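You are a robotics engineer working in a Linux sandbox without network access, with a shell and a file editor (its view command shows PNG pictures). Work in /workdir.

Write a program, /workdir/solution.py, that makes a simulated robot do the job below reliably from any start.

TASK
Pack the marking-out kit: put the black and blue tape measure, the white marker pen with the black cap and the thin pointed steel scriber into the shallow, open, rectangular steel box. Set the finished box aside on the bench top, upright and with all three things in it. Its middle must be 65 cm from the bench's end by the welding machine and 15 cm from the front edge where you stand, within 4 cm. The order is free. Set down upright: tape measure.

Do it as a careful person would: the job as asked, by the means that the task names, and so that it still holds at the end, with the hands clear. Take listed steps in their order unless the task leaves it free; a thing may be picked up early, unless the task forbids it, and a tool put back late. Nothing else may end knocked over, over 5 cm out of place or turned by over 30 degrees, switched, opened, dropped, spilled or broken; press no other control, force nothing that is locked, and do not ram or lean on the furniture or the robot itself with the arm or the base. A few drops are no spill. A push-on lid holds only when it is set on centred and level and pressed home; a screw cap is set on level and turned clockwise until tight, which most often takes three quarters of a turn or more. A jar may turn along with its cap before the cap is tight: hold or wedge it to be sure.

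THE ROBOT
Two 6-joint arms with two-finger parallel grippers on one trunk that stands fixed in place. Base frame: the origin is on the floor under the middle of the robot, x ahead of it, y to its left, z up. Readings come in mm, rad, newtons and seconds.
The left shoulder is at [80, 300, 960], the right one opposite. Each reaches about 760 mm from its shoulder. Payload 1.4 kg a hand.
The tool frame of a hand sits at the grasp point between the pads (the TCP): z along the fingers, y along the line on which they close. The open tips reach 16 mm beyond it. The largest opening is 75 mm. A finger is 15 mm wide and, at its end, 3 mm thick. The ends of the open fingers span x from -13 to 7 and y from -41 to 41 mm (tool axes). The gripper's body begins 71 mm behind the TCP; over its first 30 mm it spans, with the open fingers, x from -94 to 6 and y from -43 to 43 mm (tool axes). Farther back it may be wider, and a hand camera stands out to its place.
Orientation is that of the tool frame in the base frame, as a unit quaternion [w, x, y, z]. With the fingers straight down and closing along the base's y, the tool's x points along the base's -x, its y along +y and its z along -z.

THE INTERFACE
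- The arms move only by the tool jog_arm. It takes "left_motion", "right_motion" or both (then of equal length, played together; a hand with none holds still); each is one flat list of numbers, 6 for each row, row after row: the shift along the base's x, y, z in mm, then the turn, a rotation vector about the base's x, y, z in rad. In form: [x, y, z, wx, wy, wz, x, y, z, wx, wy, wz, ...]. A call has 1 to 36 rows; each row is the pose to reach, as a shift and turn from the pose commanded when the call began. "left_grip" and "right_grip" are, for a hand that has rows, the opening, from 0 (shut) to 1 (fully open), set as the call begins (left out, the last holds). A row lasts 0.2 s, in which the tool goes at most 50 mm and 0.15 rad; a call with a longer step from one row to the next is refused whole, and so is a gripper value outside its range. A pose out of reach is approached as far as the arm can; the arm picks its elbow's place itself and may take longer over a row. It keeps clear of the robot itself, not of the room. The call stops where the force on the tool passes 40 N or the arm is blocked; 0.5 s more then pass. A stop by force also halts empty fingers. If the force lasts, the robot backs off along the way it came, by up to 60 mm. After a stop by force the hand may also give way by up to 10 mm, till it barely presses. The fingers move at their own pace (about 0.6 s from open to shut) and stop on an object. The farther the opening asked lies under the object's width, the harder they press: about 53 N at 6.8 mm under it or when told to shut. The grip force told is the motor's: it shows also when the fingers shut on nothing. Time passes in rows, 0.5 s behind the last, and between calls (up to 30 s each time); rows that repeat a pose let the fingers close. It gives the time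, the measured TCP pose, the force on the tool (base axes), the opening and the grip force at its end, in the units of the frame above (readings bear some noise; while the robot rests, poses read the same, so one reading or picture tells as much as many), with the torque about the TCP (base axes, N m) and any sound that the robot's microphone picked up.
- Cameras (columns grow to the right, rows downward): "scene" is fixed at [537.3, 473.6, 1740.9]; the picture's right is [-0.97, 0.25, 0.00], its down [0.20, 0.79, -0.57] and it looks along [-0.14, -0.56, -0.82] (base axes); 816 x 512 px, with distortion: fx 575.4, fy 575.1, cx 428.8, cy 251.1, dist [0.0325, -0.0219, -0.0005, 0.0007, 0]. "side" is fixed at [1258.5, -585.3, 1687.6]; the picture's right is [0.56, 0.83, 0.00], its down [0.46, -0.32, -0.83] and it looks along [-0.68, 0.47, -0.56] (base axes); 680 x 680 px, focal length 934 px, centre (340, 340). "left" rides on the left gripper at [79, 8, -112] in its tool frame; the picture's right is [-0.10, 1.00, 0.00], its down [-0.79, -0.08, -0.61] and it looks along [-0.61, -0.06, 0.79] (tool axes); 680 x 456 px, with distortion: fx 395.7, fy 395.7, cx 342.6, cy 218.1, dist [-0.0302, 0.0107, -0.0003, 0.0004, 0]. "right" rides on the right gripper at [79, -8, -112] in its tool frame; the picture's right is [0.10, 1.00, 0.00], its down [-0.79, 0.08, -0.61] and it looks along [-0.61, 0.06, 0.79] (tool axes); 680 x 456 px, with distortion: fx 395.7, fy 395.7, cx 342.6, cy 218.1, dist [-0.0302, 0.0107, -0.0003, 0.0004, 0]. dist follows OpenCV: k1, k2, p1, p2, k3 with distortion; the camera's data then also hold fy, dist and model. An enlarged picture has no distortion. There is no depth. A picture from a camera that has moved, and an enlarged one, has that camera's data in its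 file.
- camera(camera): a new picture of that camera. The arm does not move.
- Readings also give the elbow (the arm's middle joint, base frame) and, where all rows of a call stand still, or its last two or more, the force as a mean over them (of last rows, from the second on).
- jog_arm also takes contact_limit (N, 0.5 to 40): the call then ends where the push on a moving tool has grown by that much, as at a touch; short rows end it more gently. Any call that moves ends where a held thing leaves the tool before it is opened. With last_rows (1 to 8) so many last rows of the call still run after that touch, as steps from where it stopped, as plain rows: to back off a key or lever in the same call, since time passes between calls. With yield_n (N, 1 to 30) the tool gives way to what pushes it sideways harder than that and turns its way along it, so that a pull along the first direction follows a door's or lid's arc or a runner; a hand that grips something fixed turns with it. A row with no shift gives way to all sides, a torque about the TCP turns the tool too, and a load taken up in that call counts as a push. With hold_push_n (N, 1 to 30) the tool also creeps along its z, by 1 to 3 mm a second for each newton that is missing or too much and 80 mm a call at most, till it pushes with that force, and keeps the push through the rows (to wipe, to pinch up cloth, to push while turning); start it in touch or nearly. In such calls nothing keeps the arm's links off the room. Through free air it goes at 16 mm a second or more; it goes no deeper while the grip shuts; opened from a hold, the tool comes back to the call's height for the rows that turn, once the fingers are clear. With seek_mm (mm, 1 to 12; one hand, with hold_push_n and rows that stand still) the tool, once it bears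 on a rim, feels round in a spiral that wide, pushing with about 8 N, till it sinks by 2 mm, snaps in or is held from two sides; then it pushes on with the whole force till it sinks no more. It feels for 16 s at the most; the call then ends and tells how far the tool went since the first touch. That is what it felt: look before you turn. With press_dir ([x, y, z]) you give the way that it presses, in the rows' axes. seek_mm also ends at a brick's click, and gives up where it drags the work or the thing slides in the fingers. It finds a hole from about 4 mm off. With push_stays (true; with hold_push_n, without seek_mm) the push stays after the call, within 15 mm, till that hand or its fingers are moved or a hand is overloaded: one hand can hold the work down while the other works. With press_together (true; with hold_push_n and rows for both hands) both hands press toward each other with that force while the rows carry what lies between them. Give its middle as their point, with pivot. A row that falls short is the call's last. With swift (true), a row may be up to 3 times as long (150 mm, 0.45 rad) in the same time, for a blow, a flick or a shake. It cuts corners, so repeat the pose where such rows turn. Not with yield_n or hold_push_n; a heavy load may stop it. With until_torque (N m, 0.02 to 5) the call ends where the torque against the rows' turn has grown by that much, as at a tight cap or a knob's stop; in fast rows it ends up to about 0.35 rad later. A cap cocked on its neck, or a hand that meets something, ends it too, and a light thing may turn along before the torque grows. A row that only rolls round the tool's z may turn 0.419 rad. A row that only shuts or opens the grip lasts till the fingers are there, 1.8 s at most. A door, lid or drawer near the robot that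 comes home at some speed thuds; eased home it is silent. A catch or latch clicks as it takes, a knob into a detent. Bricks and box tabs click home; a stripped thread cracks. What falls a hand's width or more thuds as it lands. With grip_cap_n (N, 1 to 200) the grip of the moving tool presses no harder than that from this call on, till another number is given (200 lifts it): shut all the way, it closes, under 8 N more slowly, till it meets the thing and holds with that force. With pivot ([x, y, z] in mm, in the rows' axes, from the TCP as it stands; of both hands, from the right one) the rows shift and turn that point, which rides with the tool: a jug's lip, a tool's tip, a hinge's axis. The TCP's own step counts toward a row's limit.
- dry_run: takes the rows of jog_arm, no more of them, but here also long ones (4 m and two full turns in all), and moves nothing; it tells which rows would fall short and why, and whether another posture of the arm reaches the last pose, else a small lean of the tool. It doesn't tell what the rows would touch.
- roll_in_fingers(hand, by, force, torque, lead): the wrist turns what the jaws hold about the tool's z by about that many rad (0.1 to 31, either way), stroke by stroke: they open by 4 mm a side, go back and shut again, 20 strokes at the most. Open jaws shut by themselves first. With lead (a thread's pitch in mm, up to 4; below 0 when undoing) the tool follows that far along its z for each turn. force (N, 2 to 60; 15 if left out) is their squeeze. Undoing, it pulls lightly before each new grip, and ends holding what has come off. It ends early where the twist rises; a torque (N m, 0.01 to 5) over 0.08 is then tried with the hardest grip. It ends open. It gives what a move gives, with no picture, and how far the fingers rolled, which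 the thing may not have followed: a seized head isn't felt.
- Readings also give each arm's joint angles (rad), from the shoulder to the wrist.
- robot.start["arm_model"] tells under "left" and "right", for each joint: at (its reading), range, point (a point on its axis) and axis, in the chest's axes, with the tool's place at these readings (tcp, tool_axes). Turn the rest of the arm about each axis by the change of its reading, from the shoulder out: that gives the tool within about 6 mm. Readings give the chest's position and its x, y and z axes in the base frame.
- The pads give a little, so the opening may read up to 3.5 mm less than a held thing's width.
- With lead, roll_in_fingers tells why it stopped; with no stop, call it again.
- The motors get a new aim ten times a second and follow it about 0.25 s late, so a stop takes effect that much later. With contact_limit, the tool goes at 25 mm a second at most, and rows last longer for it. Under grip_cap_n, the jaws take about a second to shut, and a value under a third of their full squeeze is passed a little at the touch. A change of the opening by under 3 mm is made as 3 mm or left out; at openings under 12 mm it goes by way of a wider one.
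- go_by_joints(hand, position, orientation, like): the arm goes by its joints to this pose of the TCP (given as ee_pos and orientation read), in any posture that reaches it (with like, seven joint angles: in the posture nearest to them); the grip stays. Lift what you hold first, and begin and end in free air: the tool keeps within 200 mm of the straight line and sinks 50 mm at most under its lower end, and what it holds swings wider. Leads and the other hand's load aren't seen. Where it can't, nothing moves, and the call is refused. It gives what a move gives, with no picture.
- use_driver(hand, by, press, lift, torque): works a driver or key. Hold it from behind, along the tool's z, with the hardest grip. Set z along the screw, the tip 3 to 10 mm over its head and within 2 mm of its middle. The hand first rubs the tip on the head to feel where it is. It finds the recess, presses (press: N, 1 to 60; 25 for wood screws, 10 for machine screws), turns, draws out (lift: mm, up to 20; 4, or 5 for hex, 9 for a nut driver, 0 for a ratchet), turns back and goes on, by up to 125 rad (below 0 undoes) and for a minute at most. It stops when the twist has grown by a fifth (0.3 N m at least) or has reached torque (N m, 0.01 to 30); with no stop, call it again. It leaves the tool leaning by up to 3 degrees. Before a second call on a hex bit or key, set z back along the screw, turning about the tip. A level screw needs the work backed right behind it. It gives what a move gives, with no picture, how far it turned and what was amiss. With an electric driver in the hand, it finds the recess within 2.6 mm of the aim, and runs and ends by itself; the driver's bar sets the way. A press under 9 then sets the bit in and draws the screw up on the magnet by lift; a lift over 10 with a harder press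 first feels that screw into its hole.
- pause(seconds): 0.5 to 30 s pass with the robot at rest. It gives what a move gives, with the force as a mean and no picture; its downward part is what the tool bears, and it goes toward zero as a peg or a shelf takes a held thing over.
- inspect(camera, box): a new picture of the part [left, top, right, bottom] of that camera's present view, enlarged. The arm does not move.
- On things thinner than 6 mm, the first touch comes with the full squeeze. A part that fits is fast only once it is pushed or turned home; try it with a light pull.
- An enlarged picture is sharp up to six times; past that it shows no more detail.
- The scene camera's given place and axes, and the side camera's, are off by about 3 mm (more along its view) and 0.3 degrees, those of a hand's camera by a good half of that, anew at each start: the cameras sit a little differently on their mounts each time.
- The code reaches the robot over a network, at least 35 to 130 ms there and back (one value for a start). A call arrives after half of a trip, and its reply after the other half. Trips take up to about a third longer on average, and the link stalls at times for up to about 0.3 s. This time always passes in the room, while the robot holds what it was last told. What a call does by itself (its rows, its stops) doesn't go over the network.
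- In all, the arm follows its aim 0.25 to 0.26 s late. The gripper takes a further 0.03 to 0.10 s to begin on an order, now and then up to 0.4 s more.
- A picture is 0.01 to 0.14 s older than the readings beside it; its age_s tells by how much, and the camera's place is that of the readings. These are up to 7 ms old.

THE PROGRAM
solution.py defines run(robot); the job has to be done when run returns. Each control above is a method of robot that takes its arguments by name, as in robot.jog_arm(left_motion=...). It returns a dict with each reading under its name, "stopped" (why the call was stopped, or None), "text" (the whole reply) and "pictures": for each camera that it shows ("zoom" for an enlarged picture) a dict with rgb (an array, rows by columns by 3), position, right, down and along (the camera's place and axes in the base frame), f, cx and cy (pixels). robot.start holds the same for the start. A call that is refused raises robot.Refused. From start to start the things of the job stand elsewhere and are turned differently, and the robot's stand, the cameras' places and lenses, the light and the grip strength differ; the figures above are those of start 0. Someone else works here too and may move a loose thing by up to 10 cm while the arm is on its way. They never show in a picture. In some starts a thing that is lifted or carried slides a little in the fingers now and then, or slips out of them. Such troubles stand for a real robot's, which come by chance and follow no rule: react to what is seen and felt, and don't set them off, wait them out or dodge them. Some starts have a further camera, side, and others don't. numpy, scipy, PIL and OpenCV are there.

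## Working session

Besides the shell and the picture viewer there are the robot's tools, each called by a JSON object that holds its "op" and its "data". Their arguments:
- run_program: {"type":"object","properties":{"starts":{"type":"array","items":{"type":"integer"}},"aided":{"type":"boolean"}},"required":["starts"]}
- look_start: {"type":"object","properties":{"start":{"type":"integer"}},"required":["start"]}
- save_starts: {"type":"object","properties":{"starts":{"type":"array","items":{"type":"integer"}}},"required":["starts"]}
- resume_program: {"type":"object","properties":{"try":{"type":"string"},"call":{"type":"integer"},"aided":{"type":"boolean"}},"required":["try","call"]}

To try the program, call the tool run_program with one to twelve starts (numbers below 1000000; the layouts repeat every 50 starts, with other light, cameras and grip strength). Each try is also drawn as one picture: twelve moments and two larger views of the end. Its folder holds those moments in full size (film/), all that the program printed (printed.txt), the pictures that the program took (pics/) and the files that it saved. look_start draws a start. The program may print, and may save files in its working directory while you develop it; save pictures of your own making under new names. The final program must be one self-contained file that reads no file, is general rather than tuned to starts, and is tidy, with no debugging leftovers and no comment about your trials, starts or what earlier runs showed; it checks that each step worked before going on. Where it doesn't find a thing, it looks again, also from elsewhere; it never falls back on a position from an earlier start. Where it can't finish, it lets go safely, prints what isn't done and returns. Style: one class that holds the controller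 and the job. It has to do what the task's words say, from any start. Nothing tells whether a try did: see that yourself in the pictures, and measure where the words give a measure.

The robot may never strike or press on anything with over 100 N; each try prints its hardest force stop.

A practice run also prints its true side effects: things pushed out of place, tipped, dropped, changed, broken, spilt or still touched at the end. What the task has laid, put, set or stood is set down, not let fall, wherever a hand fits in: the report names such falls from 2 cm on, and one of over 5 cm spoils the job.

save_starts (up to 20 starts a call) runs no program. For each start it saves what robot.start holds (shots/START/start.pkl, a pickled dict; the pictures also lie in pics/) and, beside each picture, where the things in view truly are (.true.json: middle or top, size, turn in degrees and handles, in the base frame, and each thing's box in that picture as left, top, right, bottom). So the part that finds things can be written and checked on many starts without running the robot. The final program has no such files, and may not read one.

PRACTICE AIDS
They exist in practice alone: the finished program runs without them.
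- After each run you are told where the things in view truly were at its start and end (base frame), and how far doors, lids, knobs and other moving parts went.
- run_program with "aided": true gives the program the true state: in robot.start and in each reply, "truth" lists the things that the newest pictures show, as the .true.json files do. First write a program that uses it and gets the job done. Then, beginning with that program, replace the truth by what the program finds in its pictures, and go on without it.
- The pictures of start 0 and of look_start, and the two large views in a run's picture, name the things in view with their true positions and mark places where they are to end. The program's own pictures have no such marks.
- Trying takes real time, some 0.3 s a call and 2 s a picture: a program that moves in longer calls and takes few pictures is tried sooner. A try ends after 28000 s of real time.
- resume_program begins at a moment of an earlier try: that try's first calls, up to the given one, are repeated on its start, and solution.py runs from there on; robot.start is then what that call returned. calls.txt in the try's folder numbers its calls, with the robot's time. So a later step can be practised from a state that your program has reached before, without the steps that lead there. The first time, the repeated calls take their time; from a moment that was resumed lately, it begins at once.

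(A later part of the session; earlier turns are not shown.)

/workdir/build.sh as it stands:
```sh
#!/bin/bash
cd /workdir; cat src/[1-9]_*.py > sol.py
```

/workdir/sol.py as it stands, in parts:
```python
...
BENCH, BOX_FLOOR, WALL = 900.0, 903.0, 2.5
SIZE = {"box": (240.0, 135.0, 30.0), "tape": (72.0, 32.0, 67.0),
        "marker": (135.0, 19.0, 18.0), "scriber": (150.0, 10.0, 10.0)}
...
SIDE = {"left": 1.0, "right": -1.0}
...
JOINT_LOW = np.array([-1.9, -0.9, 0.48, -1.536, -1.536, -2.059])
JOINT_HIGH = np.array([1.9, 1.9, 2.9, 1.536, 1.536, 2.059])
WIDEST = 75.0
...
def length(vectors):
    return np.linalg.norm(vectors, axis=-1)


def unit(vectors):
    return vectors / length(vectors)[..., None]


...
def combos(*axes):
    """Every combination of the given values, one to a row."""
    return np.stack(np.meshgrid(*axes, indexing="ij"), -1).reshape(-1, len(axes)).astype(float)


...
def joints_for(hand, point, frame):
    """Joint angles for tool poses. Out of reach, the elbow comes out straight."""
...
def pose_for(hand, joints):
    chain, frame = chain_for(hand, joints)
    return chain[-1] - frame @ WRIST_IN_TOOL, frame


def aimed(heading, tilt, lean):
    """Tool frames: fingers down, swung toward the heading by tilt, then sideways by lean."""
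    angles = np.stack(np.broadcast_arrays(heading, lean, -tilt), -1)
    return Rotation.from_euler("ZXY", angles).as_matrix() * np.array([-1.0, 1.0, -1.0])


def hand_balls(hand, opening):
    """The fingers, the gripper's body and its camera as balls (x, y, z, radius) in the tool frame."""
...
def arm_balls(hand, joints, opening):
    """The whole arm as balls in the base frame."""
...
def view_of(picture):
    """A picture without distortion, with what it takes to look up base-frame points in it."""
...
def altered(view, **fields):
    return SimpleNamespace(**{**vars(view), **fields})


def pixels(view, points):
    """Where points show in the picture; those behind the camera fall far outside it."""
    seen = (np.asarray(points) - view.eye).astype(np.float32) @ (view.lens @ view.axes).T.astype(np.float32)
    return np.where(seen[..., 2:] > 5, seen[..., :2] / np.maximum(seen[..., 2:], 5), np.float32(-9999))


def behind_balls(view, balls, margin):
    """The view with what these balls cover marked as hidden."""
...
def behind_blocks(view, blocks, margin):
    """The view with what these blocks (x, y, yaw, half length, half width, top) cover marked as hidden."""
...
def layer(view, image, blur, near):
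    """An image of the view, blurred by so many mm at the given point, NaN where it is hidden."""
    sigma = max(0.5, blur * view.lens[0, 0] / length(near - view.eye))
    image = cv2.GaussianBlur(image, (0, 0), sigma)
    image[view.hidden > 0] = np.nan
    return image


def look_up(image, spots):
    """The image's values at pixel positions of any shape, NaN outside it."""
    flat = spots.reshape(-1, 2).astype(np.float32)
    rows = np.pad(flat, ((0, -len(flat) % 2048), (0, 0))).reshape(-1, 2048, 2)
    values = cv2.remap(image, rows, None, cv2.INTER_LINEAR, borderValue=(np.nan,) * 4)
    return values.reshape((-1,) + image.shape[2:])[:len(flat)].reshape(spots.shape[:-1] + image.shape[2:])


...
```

View /workdir/v/a.png

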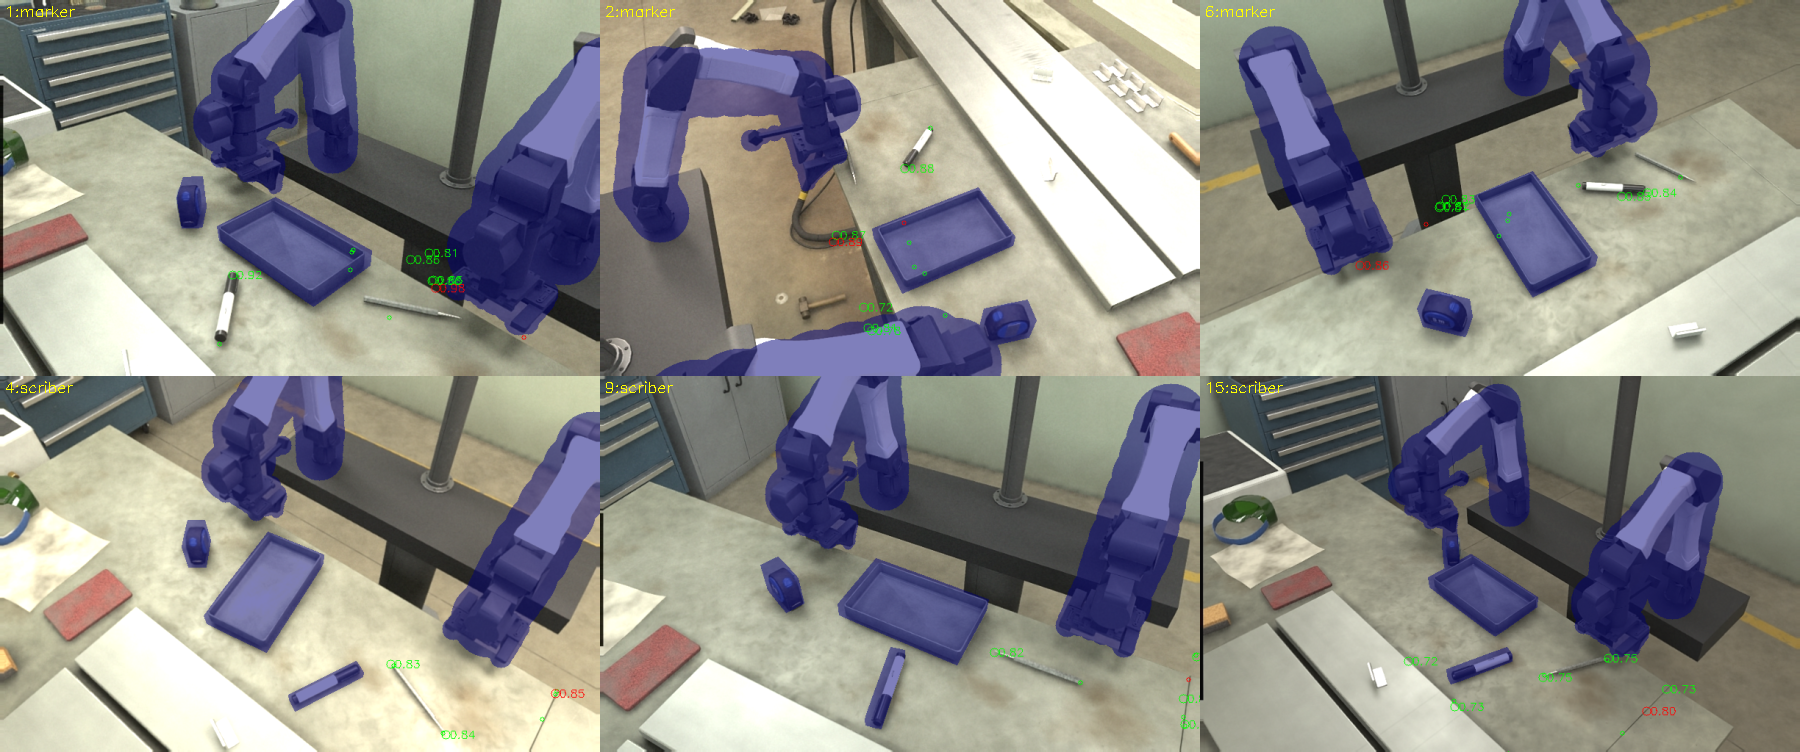

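```bash
cd /workdir; cat > src/3_bench.py <<'E'

# ---------------------------------------------------------------- the bench top

CELL = 2.0
BENCH_GRID = combos(np.arange(200, 900, CELL), np.arange(-1100, 700, CELL), [BENCH]).reshape(350, 900, 3)


def strongest_edges(view, patch):
    """For each row of a patch of the bench's plane, the colour step across it, by its median along the row."""
    colour = look_up(layer(view, view.colour, 1.0, patch.mean((0, 1))), pixels(view, patch))
    steps = np.ma.masked_invalid(colour[3:] - colour[:-3])
    steps = np.ma.concatenate([steps.mean(2, keepdims=True), 2 * (steps - steps.mean(2, keepdims=True))], 2)
    size = np.ma.median(np.ma.sqrt((steps ** 2).sum(2)), 1).filled(0)
    return np.pad(size * (steps[..., 0].count(1) * CELL >= 60), (1, 2))


def grain(view, grid, front):
    """The mottling of the bare bench top on the grid, and where it can be trusted."""
    light = look_up(layer(view, view.light, 0.8, grid.mean((0, 1))), pixels(view, grid))
    steep = (view.eye[2] - BENCH) / length(grid - view.eye) > 0.25
    seen = (np.isfinite(light) & steep & (grid[..., 0] > front + 8)).astype(np.float32)
    light = np.nan_to_num(light)

    def smooth(sigma):
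        return cv2.GaussianBlur(light * seen, (0, 0), sigma) / (cv2.GaussianBlur(seen, (0, 0), sigma) + 1e-4)

    outlines = (np.abs(smooth(1) - smooth(3)) * seen > 0.07).astype(np.uint8)
    seen = seen * (1 - cv2.dilate(outlines, np.ones((7, 7), np.uint8)))
    return np.clip(smooth(1) - smooth(4), -0.04, 0.04) * seen, seen


def grain_matches(view, chart, front, reach):
    """Bench points as the view places them, and where the same patches lie on the chart."""
    half, shift = 16, int(reach / CELL)
    i, j = ((view.eye[:2] - BENCH_GRID[0, 0, :2]) / CELL).astype(int)
    window = np.s_[max(i - 220, 0):max(i + 260, 64), max(j - 260, 0):max(j + 260, 64)]
    grid, known, charted = BENCH_GRID[window], np.pad(chart[0][window], shift), chart[1][window]
    marks, seen = grain(view, grid, front - reach)
    found = []
    for i in range(half, grid.shape[0] - half, 12):
        for j in range(half, grid.shape[1] - half, 12):
            patch = np.s_[i - half:i + half, j - half:j + half]
            if seen[patch].mean() < 0.55 or charted[patch].mean() < 0.3:
                continue
            around = known[i - half:i + half + 2 * shift, j - half:j + half + 2 * shift]
            fits = cv2.matchTemplate(around, marks[patch], cv2.TM_CCORR_NORMED)
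            _, best, _, (x, y) = cv2.minMaxLoc(fits)
            if best > 0.35 and 0 < x < 2 * shift and 0 < y < 2 * shift:
                peak = [k - shift + (a - b) / (2 * (a + b - 2 * best) - 1e-9)
                        for k, a, b in ((y, fits[y - 1, x], fits[y + 1, x]), (x, fits[y, x - 1], fits[y, x + 1]))]
                found.append((grid[i, j], grid[i, j] + CELL * np.r_[peak, 0]))
    return np.reshape(found, (-1, 2, 3)).transpose(1, 0, 2)


def agreeing(eye, seen, known):
    """The largest set of matches that one small turn of the camera explains."""
    rays, wanted = unit(seen - eye), unit(known - eye)
    best = np.zeros(len(rays), bool)
    for pair in np.random.default_rng(0).integers(len(rays), size=(200, 2)):
        if length(rays[pair[0]] - rays[pair[1]]) > 0.15:
            swing = Rotation.align_vectors(wanted[pair], rays[pair])[0]
            fits = length(swing.apply(rays) - wanted) < 0.018
            if swing.magnitude() < 0.2 and fits.sum() > best.sum():
                best = fits
    return best

E
cat > src/5_control.py <<'E'

class KitPacker:
    """The controller of the two arms and their cameras, and the job done with them."""

    def __init__(self, robot):
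        self.robot = robot
        self.readings = dict(robot.start)
        self.scene = view_of(robot.start["pictures"]["scene"])
        self.offsets = {hand: np.zeros(6) for hand in SIDE}
        self.doubt = {hand: np.eye(6) * 0.035 ** 2 for hand in SIDE}
        self.front = None
        self.chart = None
        self.places = {}
        self.packed = set()

    # ------------------------------------------------------------ moving

    def read_pose(self, hand):
        w, x, y, z = self.readings[hand + "_orientation"]
        return np.array(self.readings[hand + "_ee_pos"], float), Rotation.from_quat([x, y, z, w]).as_matrix()

    def joints(self, hand):
        """The arm's true joint angles, as far as the bench's grain has shown the readings to be off."""
        return joints_for(hand, *self.read_pose(hand)) + self.offsets[hand]

    def pose(self, hand):
        return pose_for(hand, self.joints(hand))

    def opening(self, hand):
        return self.readings[hand + "_opening"]

    def jog(self, hand, rows, opening=None, **options):
        """Plays the rows. Returns whether they ran to their end."""
        if opening is not None:
            options[hand + "_grip"] = float(np.clip(opening / WIDEST, 0, 1))
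        reply = self.robot.jog_arm(**{hand + "_motion": np.ravel(rows).tolist()}, **options)
        self.readings.update(reply)
        return not reply["stopped"]

    def follow(self, hand, route, speed=40.0, **options):
        """Moves through these joint angles at no more than speed mm a row, easing in and out."""
        corners = np.vstack([self.joints(hand), route]) - self.offsets[hand]
        path = np.vstack([np.linspace(a, b, 60) for a, b in zip(corners, corners[1:])])
        points, frames = pose_for(hand, path)
        swings = Rotation.from_matrix(frames[1:] @ frames[:-1].transpose(0, 2, 1)).magnitude()
        effort = np.r_[0, np.cumsum(np.maximum(length(np.diff(points, axis=0)) / speed, swings / 0.13) + 1e-9)]
        count = int(effort[-1]) + 4
        pace = np.minimum(1, np.minimum(np.arange(count) + 1, np.arange(count, 0, -1)) / 3)
        marks = np.r_[0, np.cumsum(pace)] / pace.sum() * effort[-1]
        points, frames = pose_for(hand, np.stack([np.interp(marks, effort, angles) for angles in path.T], -1))
        for first in range(0, count, 36):
            rows = slice(first + 1, first + 37)
            turns = Rotation.from_matrix(frames[rows] @ frames[first].T).as_rotvec()
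            if not self.jog(hand, np.c_[points[rows] - points[first], turns], **options):
                return False
        return True

    def grip(self, hand, opening, **options):
        return self.jog(hand, np.zeros((4, 6)), opening, **options)

    # ------------------------------------------------------------ looking

    def without_arms(self, view):
        for hand in SIDE:
            view = behind_balls(view, arm_balls(hand, self.joints(hand), self.opening(hand)), 10)
        return view

    def scene_view(self, near=None, radius=0.0):
        """A new picture of the scene camera, enlarged round a place if one is given."""
        if near is None:
            return self.without_arms(view_of(self.robot.camera(camera="scene")["pictures"]["scene"]))
        cube = combos((-radius, radius), (-radius, radius), (BENCH, BENCH + 50)) + [near[0], near[1], 0]
        spots, limit = pixels(self.scene, cube), self.scene.light.shape[::-1]
        low, high = np.clip(spots.min(0), 0, limit), np.clip(spots.max(0), 0, limit)
        if (high - low).min() < 40:
            return None
        reply = self.robot.inspect(camera="scene", box=[int(v) for v in (*low, *high)])
        return self.without_arms(view_of(reply["pictures"]["zoom"]))

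    def hand_view(self, hand, cover=()):
        """A new picture of a hand's camera, put in its true place by the grain of the bench."""
        view = view_of(self.robot.camera(camera=hand)["pictures"][hand])
        point, frame = self.read_pose(hand)
        read = joints_for(hand, point, frame)
        mount, axes = (view.eye - point) @ frame, view.axes @ frame
        balls = hand_balls(hand, self.opening(hand))[:-4]
        view = behind_balls(view, np.c_[point + balls[:, :3] @ frame.T, balls[:, 3]], 2.5)

        def shifted(offsets):
            point, frame = pose_for(hand, read + offsets)
            return altered(view, eye=point + frame @ mount, axes=axes @ frame.T)

        other = "left" if hand == "right" else "right"
        arm = arm_balls(other, self.joints(other), self.opening(other))
        view.hidden = behind_balls(shifted(self.offsets[hand]), arm, 15).hidden
        self.calibrate(hand, shifted, [*self.blocks(), *cover])
        return shifted(self.offsets[hand])

    def calibrate(self, hand, shifted, cover):
        """Updates the arm's joint offsets so that its picture of the bench agrees with the chart."""
        before, doubt = self.offsets[hand], self.doubt[hand] + np.eye(6) * 0.006 ** 2
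        firmness, offsets = np.linalg.cholesky(np.linalg.inv(doubt)).T, before
        for reach in (56 if np.trace(doubt) > 0.005 else 24, 14, 8):
            view = shifted(offsets)
            seen, known = grain_matches(behind_blocks(view, cover, 6), self.chart, self.front, reach)
            if len(seen) < 12:
                return False
            rays, good = (seen - view.eye) @ view.axes.T, agreeing(view.eye, seen, known)

            def misses(offsets):
                view = shifted(offsets)
                ways = rays @ view.axes
                return (view.eye + ways * (BENCH - view.eye[2]) / ways[:, 2:] - known)[:, :2]

            for limit in (5.0, 3.0):
                if good.sum() < 10:
                    return False
                weight = 1 / np.sqrt(max(1.5, good.sum() / 12))
                fit = least_squares(lambda x: np.r_[weight * misses(x)[good].ravel(), firmness @ (x - before)], offsets, x_scale=0.01)
                offsets, good = fit.x, length(misses(fit.x)) < limit
        if good.mean() < 0.5:
            return False
        self.offsets[hand], self.doubt[hand] = offsets, np.linalg.inv(fit.jac.T @ fit.jac)
        return True

    def blocks(self, *but):
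        return [(*place, SIZE[name][0] / 2, SIZE[name][1] / 2, BENCH + SIZE[name][2])
                for name, place in self.places.items() if name not in but]

    def lookout(self, hand, target):
        """Joint angles from which the hand's camera sees the target steeply, clear of its fingers."""
        options = combos(np.radians(np.arange(-180, 180, 10)), np.radians(np.arange(-30, 51, 5)),
                         np.radians(np.arange(-40, 41, 10)), (260, 310, 360, 430, 520, 640))
        frames = aimed(*options[:, :3].T)
        rays = frames @ unit(np.array([-0.4, 0.0, 0.92]))
        points = np.r_[target[:2], BENCH] - options[:, 3:] * rays - frames @ np.array([79.0, 0.0, -112.0])
        joints = joints_for(hand, points, frames)
        good = ((joints > JOINT_LOW + 0.08) & (joints < JOINT_HIGH - 0.08)).all(1) & (points[:, 2] > BENCH + 115)
        good &= (points[:, 0] > 230) & (np.abs(points[:, 1]) < 580) & (points[:, 1] * SIDE[hand] > -120)
        cost = 3 * rays[:, 2] + np.abs(options[:, 3] - 330) / 300 + 0.25 * np.abs(joints[:, 4:]).sum(1)
        return joints[good][cost[good].argmin()]

    def parking(self, hand):
        """A folded posture in which the arm hides little of the bench from the scene camera."""
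        spots = pixels(self.scene, combos(np.arange(340, 760, 20), np.arange(-480, 481, 20), [BENCH]))
        postures = [np.array([SIDE[hand] * yaw, -0.3, 1.7, 1.35, 0, 0]) for yaw in (0.6, 0.3, 0.9, 1.2, 0.0, -0.3, -0.6)]
        hidden = [np.nansum(look_up(behind_balls(self.scene, arm_balls(hand, posture, WIDEST), 10).hidden.astype(np.float32), spots))
                  for posture in postures]
        return postures[int(np.argmin(hidden))]

    def find_front(self, view):
        """The x of the bench's front edge: the long straight colour step with the bench's colour behind it."""
        sizes = strongest_edges(view, BENCH_GRID[:, 300:800])
        return sizes

E
cat > src/dev_collect.py <<'E'
import pickle
def run(robot):
    j=KitPacker(robot); D={}
    T={t['name']:t for t in robot.start['truth'] if 'centre' in t}
    strip=[t for t in robot.start['truth'] if 'strip' in t['name']][0]['top']
    j.front=strip[0]-140
    keep=[]
    class Spy:
        def __getattr__(s,k):
            f=getattr(robot,k)
            def g(**a):
                r=f(**a)
                if r.get('pictures'): keep.append((k,a,list(r['pictures'].values())[0],{x:y for x,y in j.readings.items() if x.startswith(('left','right'))}))
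                return r
            return g
    j.robot=Spy()
    for h in SIDE:
        q=j.joints(h); up=q-[0,max(0,1030-j.pose(h)[0][2])/260,0,0,0,0]
        p,R=j.pose(h)
        mid=[joints_for(h,p+[0,0,dz],R) for dz in (45,90) if p[2]+dz<1000]
        j.follow(h,mid+[j.parking(h)])
    v=j.scene_view()
    j.chart=grain(v,BENCH_GRID,j.front)
    for y in (-330,0,330): j.scene_view((j.front+170,y),200)
    for n in ['scriber','marker pen','tape measure']: j.scene_view(T[n]['centre'],110)
    log=[]
    for h,ts in [('left',[(j.front+150,200),T['scriber']['centre'],T['steel tray']['centre']]),('right',[(j.front+150,-250),(j.front+100,-700)])]:
        for t in ts:
            j.follow(h,[j.lookout(h,np.array(t,float))]); j.hand_view(h); log.append((h,np.degrees(j.offsets[h]).round(1)))
        j.follow(h,[j.parking(h)])
    pickle.dump((T,strip,keep,log),open('log.pkl','wb'))
E
./build.sh; cat sol.py src/dev_collect.py > solution.py
```

```text
(no output)
```

{"op": "run_program", "data": {"starts": [2,14,25,42,57,63], "aided": true}}

```text
start 2: the program ran to its end; ended at 49 s after 22 calls; force stops 0; side effects: none; picture: runs/009_start2/film.png
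truly, at the start (base frame, mm): tape measure middle [630.0, -237.0, 933.0], turned 169.0 degrees; steel tray top [612.0, -20.0, 903.0], turned -177.0 degrees; scriber middle [500.0, 265.0, 905.0], turned -98.0 degrees; steel tray middle [612.0, -20.0, 915.0], turned -177.0 degrees; marker pen middle [665.0, 244.0, 909.0], turned -138.0 degrees; front strip on the welding bench top [600.0, -120.0, 900.0], turned -90.0 degrees
truly, at the end (base frame, mm): tape measure middle [630.0, -237.0, 933.0], turned 169.0 degrees; steel tray top [612.0, -20.0, 903.0], turned -177.0 degrees; scriber middle [500.0, 265.0, 905.0], turned -98.0 degrees; steel tray middle [612.0, -20.0, 915.0], turned -177.0 degrees; marker pen middle [665.0, 244.0, 909.0], turned -138.0 degrees; front strip on the welding bench top [600.0, -120.0, 900.0], turned -90.0 degrees

start 14: the program ran to its end; ended at 46 s after 22 calls; force stops 0; side effects: none; picture: runs/009_start14/film.png
truly, at the start (base frame, mm): tape measure middle [473.0, -339.0, 933.0], turned -121.0 degrees; steel tray top [493.0, -73.0, 903.0], turned 120.0 degrees; scriber middle [474.0, 232.0, 905.0], turned -60.0 degrees; steel tray middle [493.0, -73.0, 915.0], turned 120.0 degrees; marker pen middle [532.0, 116.0, 909.0], turned -167.0 degrees; front strip on the welding bench top [500.0, -170.0, 900.0], turned -90.0 degrees
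truly, at the end (base frame, mm): tape measure middle [473.0, -339.0, 933.0], turned -121.0 degrees; steel tray top [493.0, -73.0, 903.0], turned 120.0 degrees; scriber middle [474.0, 232.0, 905.0], turned -60.0 degrees; steel tray middle [493.0, -73.0, 915.0], turned 120.0 degrees; marker pen middle [532.0, 116.0, 909.0], turned -167.0 degrees; front strip on the welding bench top [500.0, -170.0, 900.0], turned -90.0 degrees

start 25: the program ran to its end; ended at 48 s after 22 calls; force stops 0; side effects: none; picture: runs/009_start25/film.png
truly, at the start (base frame, mm): tape measure middle [599.0, -239.0, 933.0], turned -81.0 degrees; steel tray top [571.0, 11.0, 903.0], turned 100.0 degrees; scriber middle [620.0, 321.0, 905.0], turned -121.0 degrees; steel tray middle [571.0, 11.0, 915.0], turned 100.0 degrees; marker pen middle [743.0, 47.0, 909.0], turned -22.0 degrees; front strip on the welding bench top [650.0, -70.0, 900.0], turned -90.0 degrees
truly, at the end (base frame, mm): tape measure middle [599.0, -239.0, 933.0], turned -81.0 degrees; steel tray top [571.0, 11.0, 903.0], turned 100.0 degrees; scriber middle [620.0, 321.0, 905.0], turned -121.0 degrees; steel tray middle [571.0, 11.0, 915.0], turned 100.0 degrees; marker pen middle [743.0, 47.0, 909.0], turned -22.0 degrees; front strip on the welding bench top [650.0, -70.0, 900.0], turned -90.0 degrees

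start 42: the program ran to its end; ended at 39 s after 21 calls; force stops 0; side effects: none; picture: runs/009_start42/film.png
truly, at the start (base frame, mm): tape measure middle [458.0, -337.0, 933.0], turned 5.0 degrees; steel tray top [540.0, -95.0, 903.0], turned -15.0 degrees; scriber middle [423.0, 252.0, 905.0], turned -151.0 degrees; steel tray middle [540.0, -95.0, 915.0], turned -15.0 degrees; marker pen middle [626.0, 69.0, 909.0], turned 24.0 degrees; front strip on the welding bench top [500.0, -120.0, 900.0], turned -90.0 degrees
truly, at the end (base frame, mm): tape measure middle [458.0, -337.0, 933.0], turned 5.0 degrees; steel tray top [540.0, -95.0, 903.0], turned -15.0 degrees; scriber middle [423.0, 252.0, 905.0], turned -151.0 degrees; steel tray middle [540.0, -95.0, 915.0], turned -15.0 degrees; marker pen middle [626.0, 69.0, 909.0], turned 24.0 degrees; front strip on the welding bench top [500.0, -120.0, 900.0], turned -90.0 degrees

start 57: the program ran to its end; ended at 52 s after 23 calls; force stops 0; side effects: none; picture: runs/009_start57/film.png
truly, at the start (base frame, mm): tape measure middle [551.0, -149.0, 933.0], turned -56.0 degrees; steel tray top [551.0, -6.0, 903.0], turned 180.0 degrees; scriber middle [520.0, 363.0, 905.0], turned 8.0 degrees; steel tray middle [551.0, -6.0, 915.0], turned 180.0 degrees; marker pen middle [720.0, 187.0, 909.0], turned -161.0 degrees; front strip on the welding bench top [600.0, -20.0, 900.0], turned -90.0 degrees
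truly, at the end (base frame, mm): tape measure middle [551.0, -149.0, 933.0], turned -56.0 degrees; steel tray top [551.0, -6.0, 903.0], turned 180.0 degrees; scriber middle [520.0, 363.0, 905.0], turned 8.0 degrees; steel tray middle [551.0, -6.0, 915.0], turned 180.0 degrees; marker pen middle [720.0, 187.0, 909.0], turned -161.0 degrees; front strip on the welding bench top [600.0, -20.0, 900.0], turned -90.0 degrees

start 63: the program ran to its end; ended at 37 s after 21 calls; force stops 0; side effects: none; picture: runs/009_start63/film.png
truly, at the start (base frame, mm): tape measure middle [538.0, -218.0, 933.0], turned -64.0 degrees; steel tray top [460.0, -3.0, 903.0], turned 177.0 degrees; scriber middle [525.0, 302.0, 905.0], turned -103.0 degrees; steel tray middle [460.0, -3.0, 915.0], turned 177.0 degrees; marker pen middle [622.0, 278.0, 909.0], turned -66.0 degrees; front strip on the welding bench top [500.0, -20.0, 900.0], turned -90.0 degrees
truly, at the end (base frame, mm): tape measure middle [538.0, -218.0, 933.0], turned -64.0 degrees; steel tray top [460.0, -3.0, 903.0], turned 177.0 degrees; scriber middle [525.0, 302.0, 905.0], turned -103.0 degrees; steel tray middle [460.0, -3.0, 915.0], turned 177.0 degrees; marker pen middle [622.0, 278.0, 909.0], turned -66.0 degrees; front strip on the welding bench top [500.0, -20.0, 900.0], turned -90.0 degrees
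```

```bash
cd /workdir && ls -la . src runs && cat src/1_geometry.py
```

```text
.:
total 192
drwxr-xr-x  8 agent agent  4096 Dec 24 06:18 .
drwxr-xr-x 22 root  root   4096 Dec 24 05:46 ..
-rw-r--r--  1 agent agent  2156 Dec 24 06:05 body.py
-rwxr-xr-x  1 agent agent    53 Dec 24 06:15 build.sh
-rw-r--r--  1 agent agent   604 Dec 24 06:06 c1.py
-rw-r--r--  1 agent agent  2219 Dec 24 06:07 c2.py
-rw-r--r--  1 agent agent  4046 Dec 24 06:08 c3.py
-rw-r--r--  1 agent agent  1109 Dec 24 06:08 c4.py
-rw-r--r--  1 agent agent 21874 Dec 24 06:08 cal.pkl
-rw-r--r--  1 agent agent  1419 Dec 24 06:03 common.py
-rw-r--r--  1 agent agent   619 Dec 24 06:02 k1.py
-rw-r--r--  1 agent agent  1065 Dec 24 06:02 k2.py
-rw-r--r--  1 agent agent   444 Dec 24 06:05 k3.py
-rw-r--r--  1 agent agent  2262 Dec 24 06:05 kin.py
-rw-r--r--  1 agent agent  1351 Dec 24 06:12 m1.py
-rw-r--r--  1 agent agent   807 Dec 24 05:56 mont.py
drwxr-xr-x  2 agent agent  4096 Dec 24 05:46 pics
-rw-r--r--  1 agent agent  1333 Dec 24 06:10 r1.py
drwxr-xr-x 15 agent agent  4096 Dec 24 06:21 runs
drwxr-xr-x 62 agent agent  4096 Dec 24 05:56 shots
-rw-r--r--  1 agent agent 30157 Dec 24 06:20 sol.py
-rw-r--r--  1 agent agent 31577 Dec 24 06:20 solution.py
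drwxr-xr-x  2 agent agent  4096 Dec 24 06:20 src
drwxr-xr-x  3 agent agent  4096 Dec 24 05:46 start0
-rw-r--r--  1 agent agent   491 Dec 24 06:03 t1.py
-rw-r--r--  1 agent agent   934 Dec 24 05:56 tab.py
-rw-r--r--  1 agent agent  1914 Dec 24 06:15 tv.py
-rw-r--r--  1 agent agent  1076 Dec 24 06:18 tv2.py
drwxr-xr-x  2 agent agent  4096 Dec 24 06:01 v

runs:
total 60
drwxr-xr-x 15 agent agent 4096 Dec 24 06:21 .
drwxr-xr-x  8 agent agent 4096 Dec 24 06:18 ..
drwxr-xr-x  3 agent agent 4096 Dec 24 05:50 002_start1
drwxr-xr-x  4 agent agent 4096 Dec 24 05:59 005_start0
drwxr-xr-x  4 agent agent 4096 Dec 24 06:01 006_start3
drwxr-xr-x  4 agent agent 4096 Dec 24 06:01 007_start3
drwxr-xr-x  4 agent agent 4096 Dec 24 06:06 008_start0
drwxr-xr-x  4 agent agent 4096 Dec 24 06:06 008_start3
drwxr-xr-x  4 agent agent 4096 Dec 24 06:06 008_start6
drwxr-xr-x  4 agent agent 4096 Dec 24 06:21 009_start14
drwxr-xr-x  4 agent agent 4096 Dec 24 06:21 009_start2
drwxr-xr-x  4 agent agent 4096 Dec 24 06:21 009_start25
drwxr-xr-x  4 agent agent 4096 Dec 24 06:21 009_start42
drwxr-xr-x  4 agent agent 4096 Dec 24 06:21 009_start57
drwxr-xr-x  4 agent agent 4096 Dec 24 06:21 009_start63

src:
total 52
drwxr-xr-x 2 agent agent  4096 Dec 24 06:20 .
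drwxr-xr-x 8 agent agent  4096 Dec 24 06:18 ..
-rw-r--r-- 1 agent agent  6014 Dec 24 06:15 1_geometry.py
-rw-r--r-- 1 agent agent 12416 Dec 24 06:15 2_vision.py
-rw-r--r-- 1 agent agent  3485 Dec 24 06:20 3_bench.py
-rw-r--r-- 1 agent agent  8242 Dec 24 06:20 5_control.py
-rw-r--r-- 1 agent agent  1420 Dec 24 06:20 dev_collect.py
"""Packs the marking-out kit into the steel box and sets the box aside on the bench.

Lengths are in mm, angles in rad, all in the robot's base frame. A place on the bench is
(x, y, yaw); a pose of a hand is its grasp point and its rotation matrix.
"""
from types import SimpleNamespace

import cv2
import numpy as np
from scipy.optimize import least_squares
from scipy.spatial.transform import Rotation

# The job and its things.
FROM_END, FROM_FRONT, TOLERANCE = 650.0, 150.0, 40.0
BENCH, BOX_FLOOR, WALL = 900.0, 903.0, 2.5
SIZE = {"box": (240.0, 135.0, 30.0), "tape": (72.0, 32.0, 67.0),
        "marker": (135.0, 19.0, 18.0), "scriber": (150.0, 10.0, 10.0)}

# The arms: base yaw, shoulder, elbow, wrist pitch, wrist sway and roll.
SIDE = {"left": 1.0, "right": -1.0}
UPPER_ARM, FOREARM, KINK, WRIST = 264.0, 252.2, 0.240, 74.0
WRIST_IN_TOOL = np.array([-44.0, 0.0, -166.3])
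JOINT_LOW = np.array([-1.9, -0.9, 0.48, -1.536, -1.536, -2.059])
JOINT_HIGH = np.array([1.9, 1.9, 2.9, 1.536, 1.536, 2.059])
WIDEST = 75.0
UP = np.array([0.0, 0.0, 1.0])


# ---------------------------------------------------------------- geometry

def turn(vector):
    return Rotation.from_rotvec(vector).as_matrix()


def length(vectors):
    return np.linalg.norm(vectors, axis=-1)


def unit(vectors):
    return vectors / length(vectors)[..., None]


def level(yaw):
    """The horizontal unit vector with this heading."""
    return np.stack([np.cos(yaw), np.sin(yaw), np.zeros_like(yaw)], -1)


def wrap(angle, period=2 * np.pi):
    return (angle + period / 2) % period - period / 2


def combos(*axes):
    """Every combination of the given values, one to a row."""
    return np.stack(np.meshgrid(*axes, indexing="ij"), -1).reshape(-1, len(axes)).astype(float)


def placed(places, points):
    """Points given in a thing's own frame, for each of the places: (places, points, 3)."""
    cos, sin = np.cos(places[:, 2:]), np.sin(places[:, 2:])
    x, y, z = points.T
    return np.stack([places[:, :1] + cos * x - sin * y, places[:, 1:2] + sin * x + cos * y, z + 0 * cos], -1)


def within(place, points):
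    """The x and y of points in the frame of a place."""
    cos, sin = np.cos(place[2]), np.sin(place[2])
    x, y = points[..., 0] - place[0], points[..., 1] - place[1]
    return cos * x + sin * y, cos * y - sin * x


def shoulder_of(hand):
    return np.array([60.0, 300.0 * SIDE[hand], 960.0])


def joints_for(hand, point, frame):
    """Joint angles for tool poses. Out of reach, the elbow comes out straight."""
    wrist = point + frame @ WRIST_IN_TOOL - shoulder_of(hand)
    yaw = np.arctan2(wrist[..., 1], wrist[..., 0])
    out, z = level(yaw), frame[..., 2]
    pitch = np.arctan2((z * out).sum(-1), z[..., 2]) % (2 * np.pi)
    sway = np.arcsin(np.clip((z * np.cross(UP, out)).sum(-1), -1, 1))
    far = length(wrist[..., :2]) - 20.0 - WRIST * np.sin(pitch)
    high = wrist[..., 2] - WRIST * np.cos(pitch)
    bend = np.arccos(np.clip((far ** 2 + high ** 2 - UPPER_ARM ** 2 - FOREARM ** 2) / (2 * UPPER_ARM * FOREARM), -1, 1))
    shoulder = np.arctan2(far, high) - np.arctan2(FOREARM * np.sin(bend), UPPER_ARM + FOREARM * np.cos(bend))
    unrolled = np.cos(pitch)[..., None] * out - np.sin(pitch)[..., None] * UP
    roll = np.arctan2(-(unrolled * frame[..., 1]).sum(-1), (unrolled * frame[..., 0]).sum(-1))
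    return np.stack([yaw, shoulder, bend + KINK, pitch - shoulder - bend - KINK, sway, roll], -1)


def chain_for(hand, joints):
    """The shoulder, elbow, wrist pitch axis and wrist middle, and the tool's frame."""
    shoulder, elbow, wrist, sway, roll = (joints[..., k, None] for k in range(1, 6))
    out, pitch = level(joints[..., 0]), shoulder + elbow + wrist

    def ray(angle):
        return np.sin(angle) * out + np.cos(angle) * UP

    links = [shoulder_of(hand) + 20.0 * out, UPPER_ARM * ray(shoulder),
             FOREARM * ray(shoulder + elbow - KINK), WRIST * ray(pitch)]
    z = np.cos(sway) * ray(pitch) + np.sin(sway) * np.cross(UP, out)
    unrolled = ray(pitch + np.pi / 2)
    x = np.cos(roll) * unrolled + np.sin(roll) * np.cross(z, unrolled)
    return np.cumsum(links, axis=0), np.stack([x, np.cross(z, x), z], -1)


def pose_for(hand, joints):
    chain, frame = chain_for(hand, joints)
    return chain[-1] - frame @ WRIST_IN_TOOL, frame


def aimed(heading, tilt, lean):
    """Tool frames: fingers down, swung toward the heading by tilt, then sideways by lean."""
    angles = np.stack(np.broadcast_arrays(heading, lean, -tilt), -1)
    return Rotation.from_euler("ZXY", angles).as_matrix() * np.array([-1.0, 1.0, -1.0])


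def hand_balls(hand, opening):
    """The fingers, the gripper's body and its camera as balls (x, y, z, radius) in the tool frame."""
    balls = []
    for z in (13.0, 7.0, 0.0, -8.0, -17.0, -27.0, -38.0, -50.0, -63.0):
        thick = np.interp(-z, (-16, 0, 24, 50), (3, 5, 12, 21))
        back = np.interp(-z, (-16, 0, 24, 50, 60), (-7, -14, -32, -60, -94))
        radius = max(3.0, 0.55 * thick)
        for x in np.linspace(back + radius, 7 - radius, int((7 - back) / (radius + 6)) + 1):
            balls += [(x, side * (opening + thick) / 2, z, radius) for side in (1, -1)]
    balls += [(x, y, -78.0, 18.0) for x in (-76, -44, -10) for y in (-30, -10, 10, 30)]
    balls += [(-44.0, 0.0, z, 36.0) for z in (-110, -140, -170)]
    balls += [(x, 8 * SIDE[hand], -124.0, 8.0) for x in (10, 35, 60)]
    return np.array(balls + [(85.0, 8 * SIDE[hand], -120.0, 15.0)])


def arm_balls(hand, joints, opening):
    """The whole arm as balls in the base frame."""
    chain, frame = chain_for(hand, joints)
    links = [(chain[0] - 80 * UP, chain[0]), *zip(chain, chain[1:])]
    motor = chain[3] + 50 * np.cross(chain[3] - chain[2], np.cross(UP, level(joints[0]))) / WRIST
    middles = np.vstack([np.linspace(a, b, 7) for a, b in links] + [motor])
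    balls = hand_balls(hand, opening)
    balls[:, :3] = chain[-1] + (balls[:, :3] - WRIST_IN_TOOL) @ frame.T
    return np.vstack([np.c_[middles, np.full(len(middles), 56.0)], balls])
```

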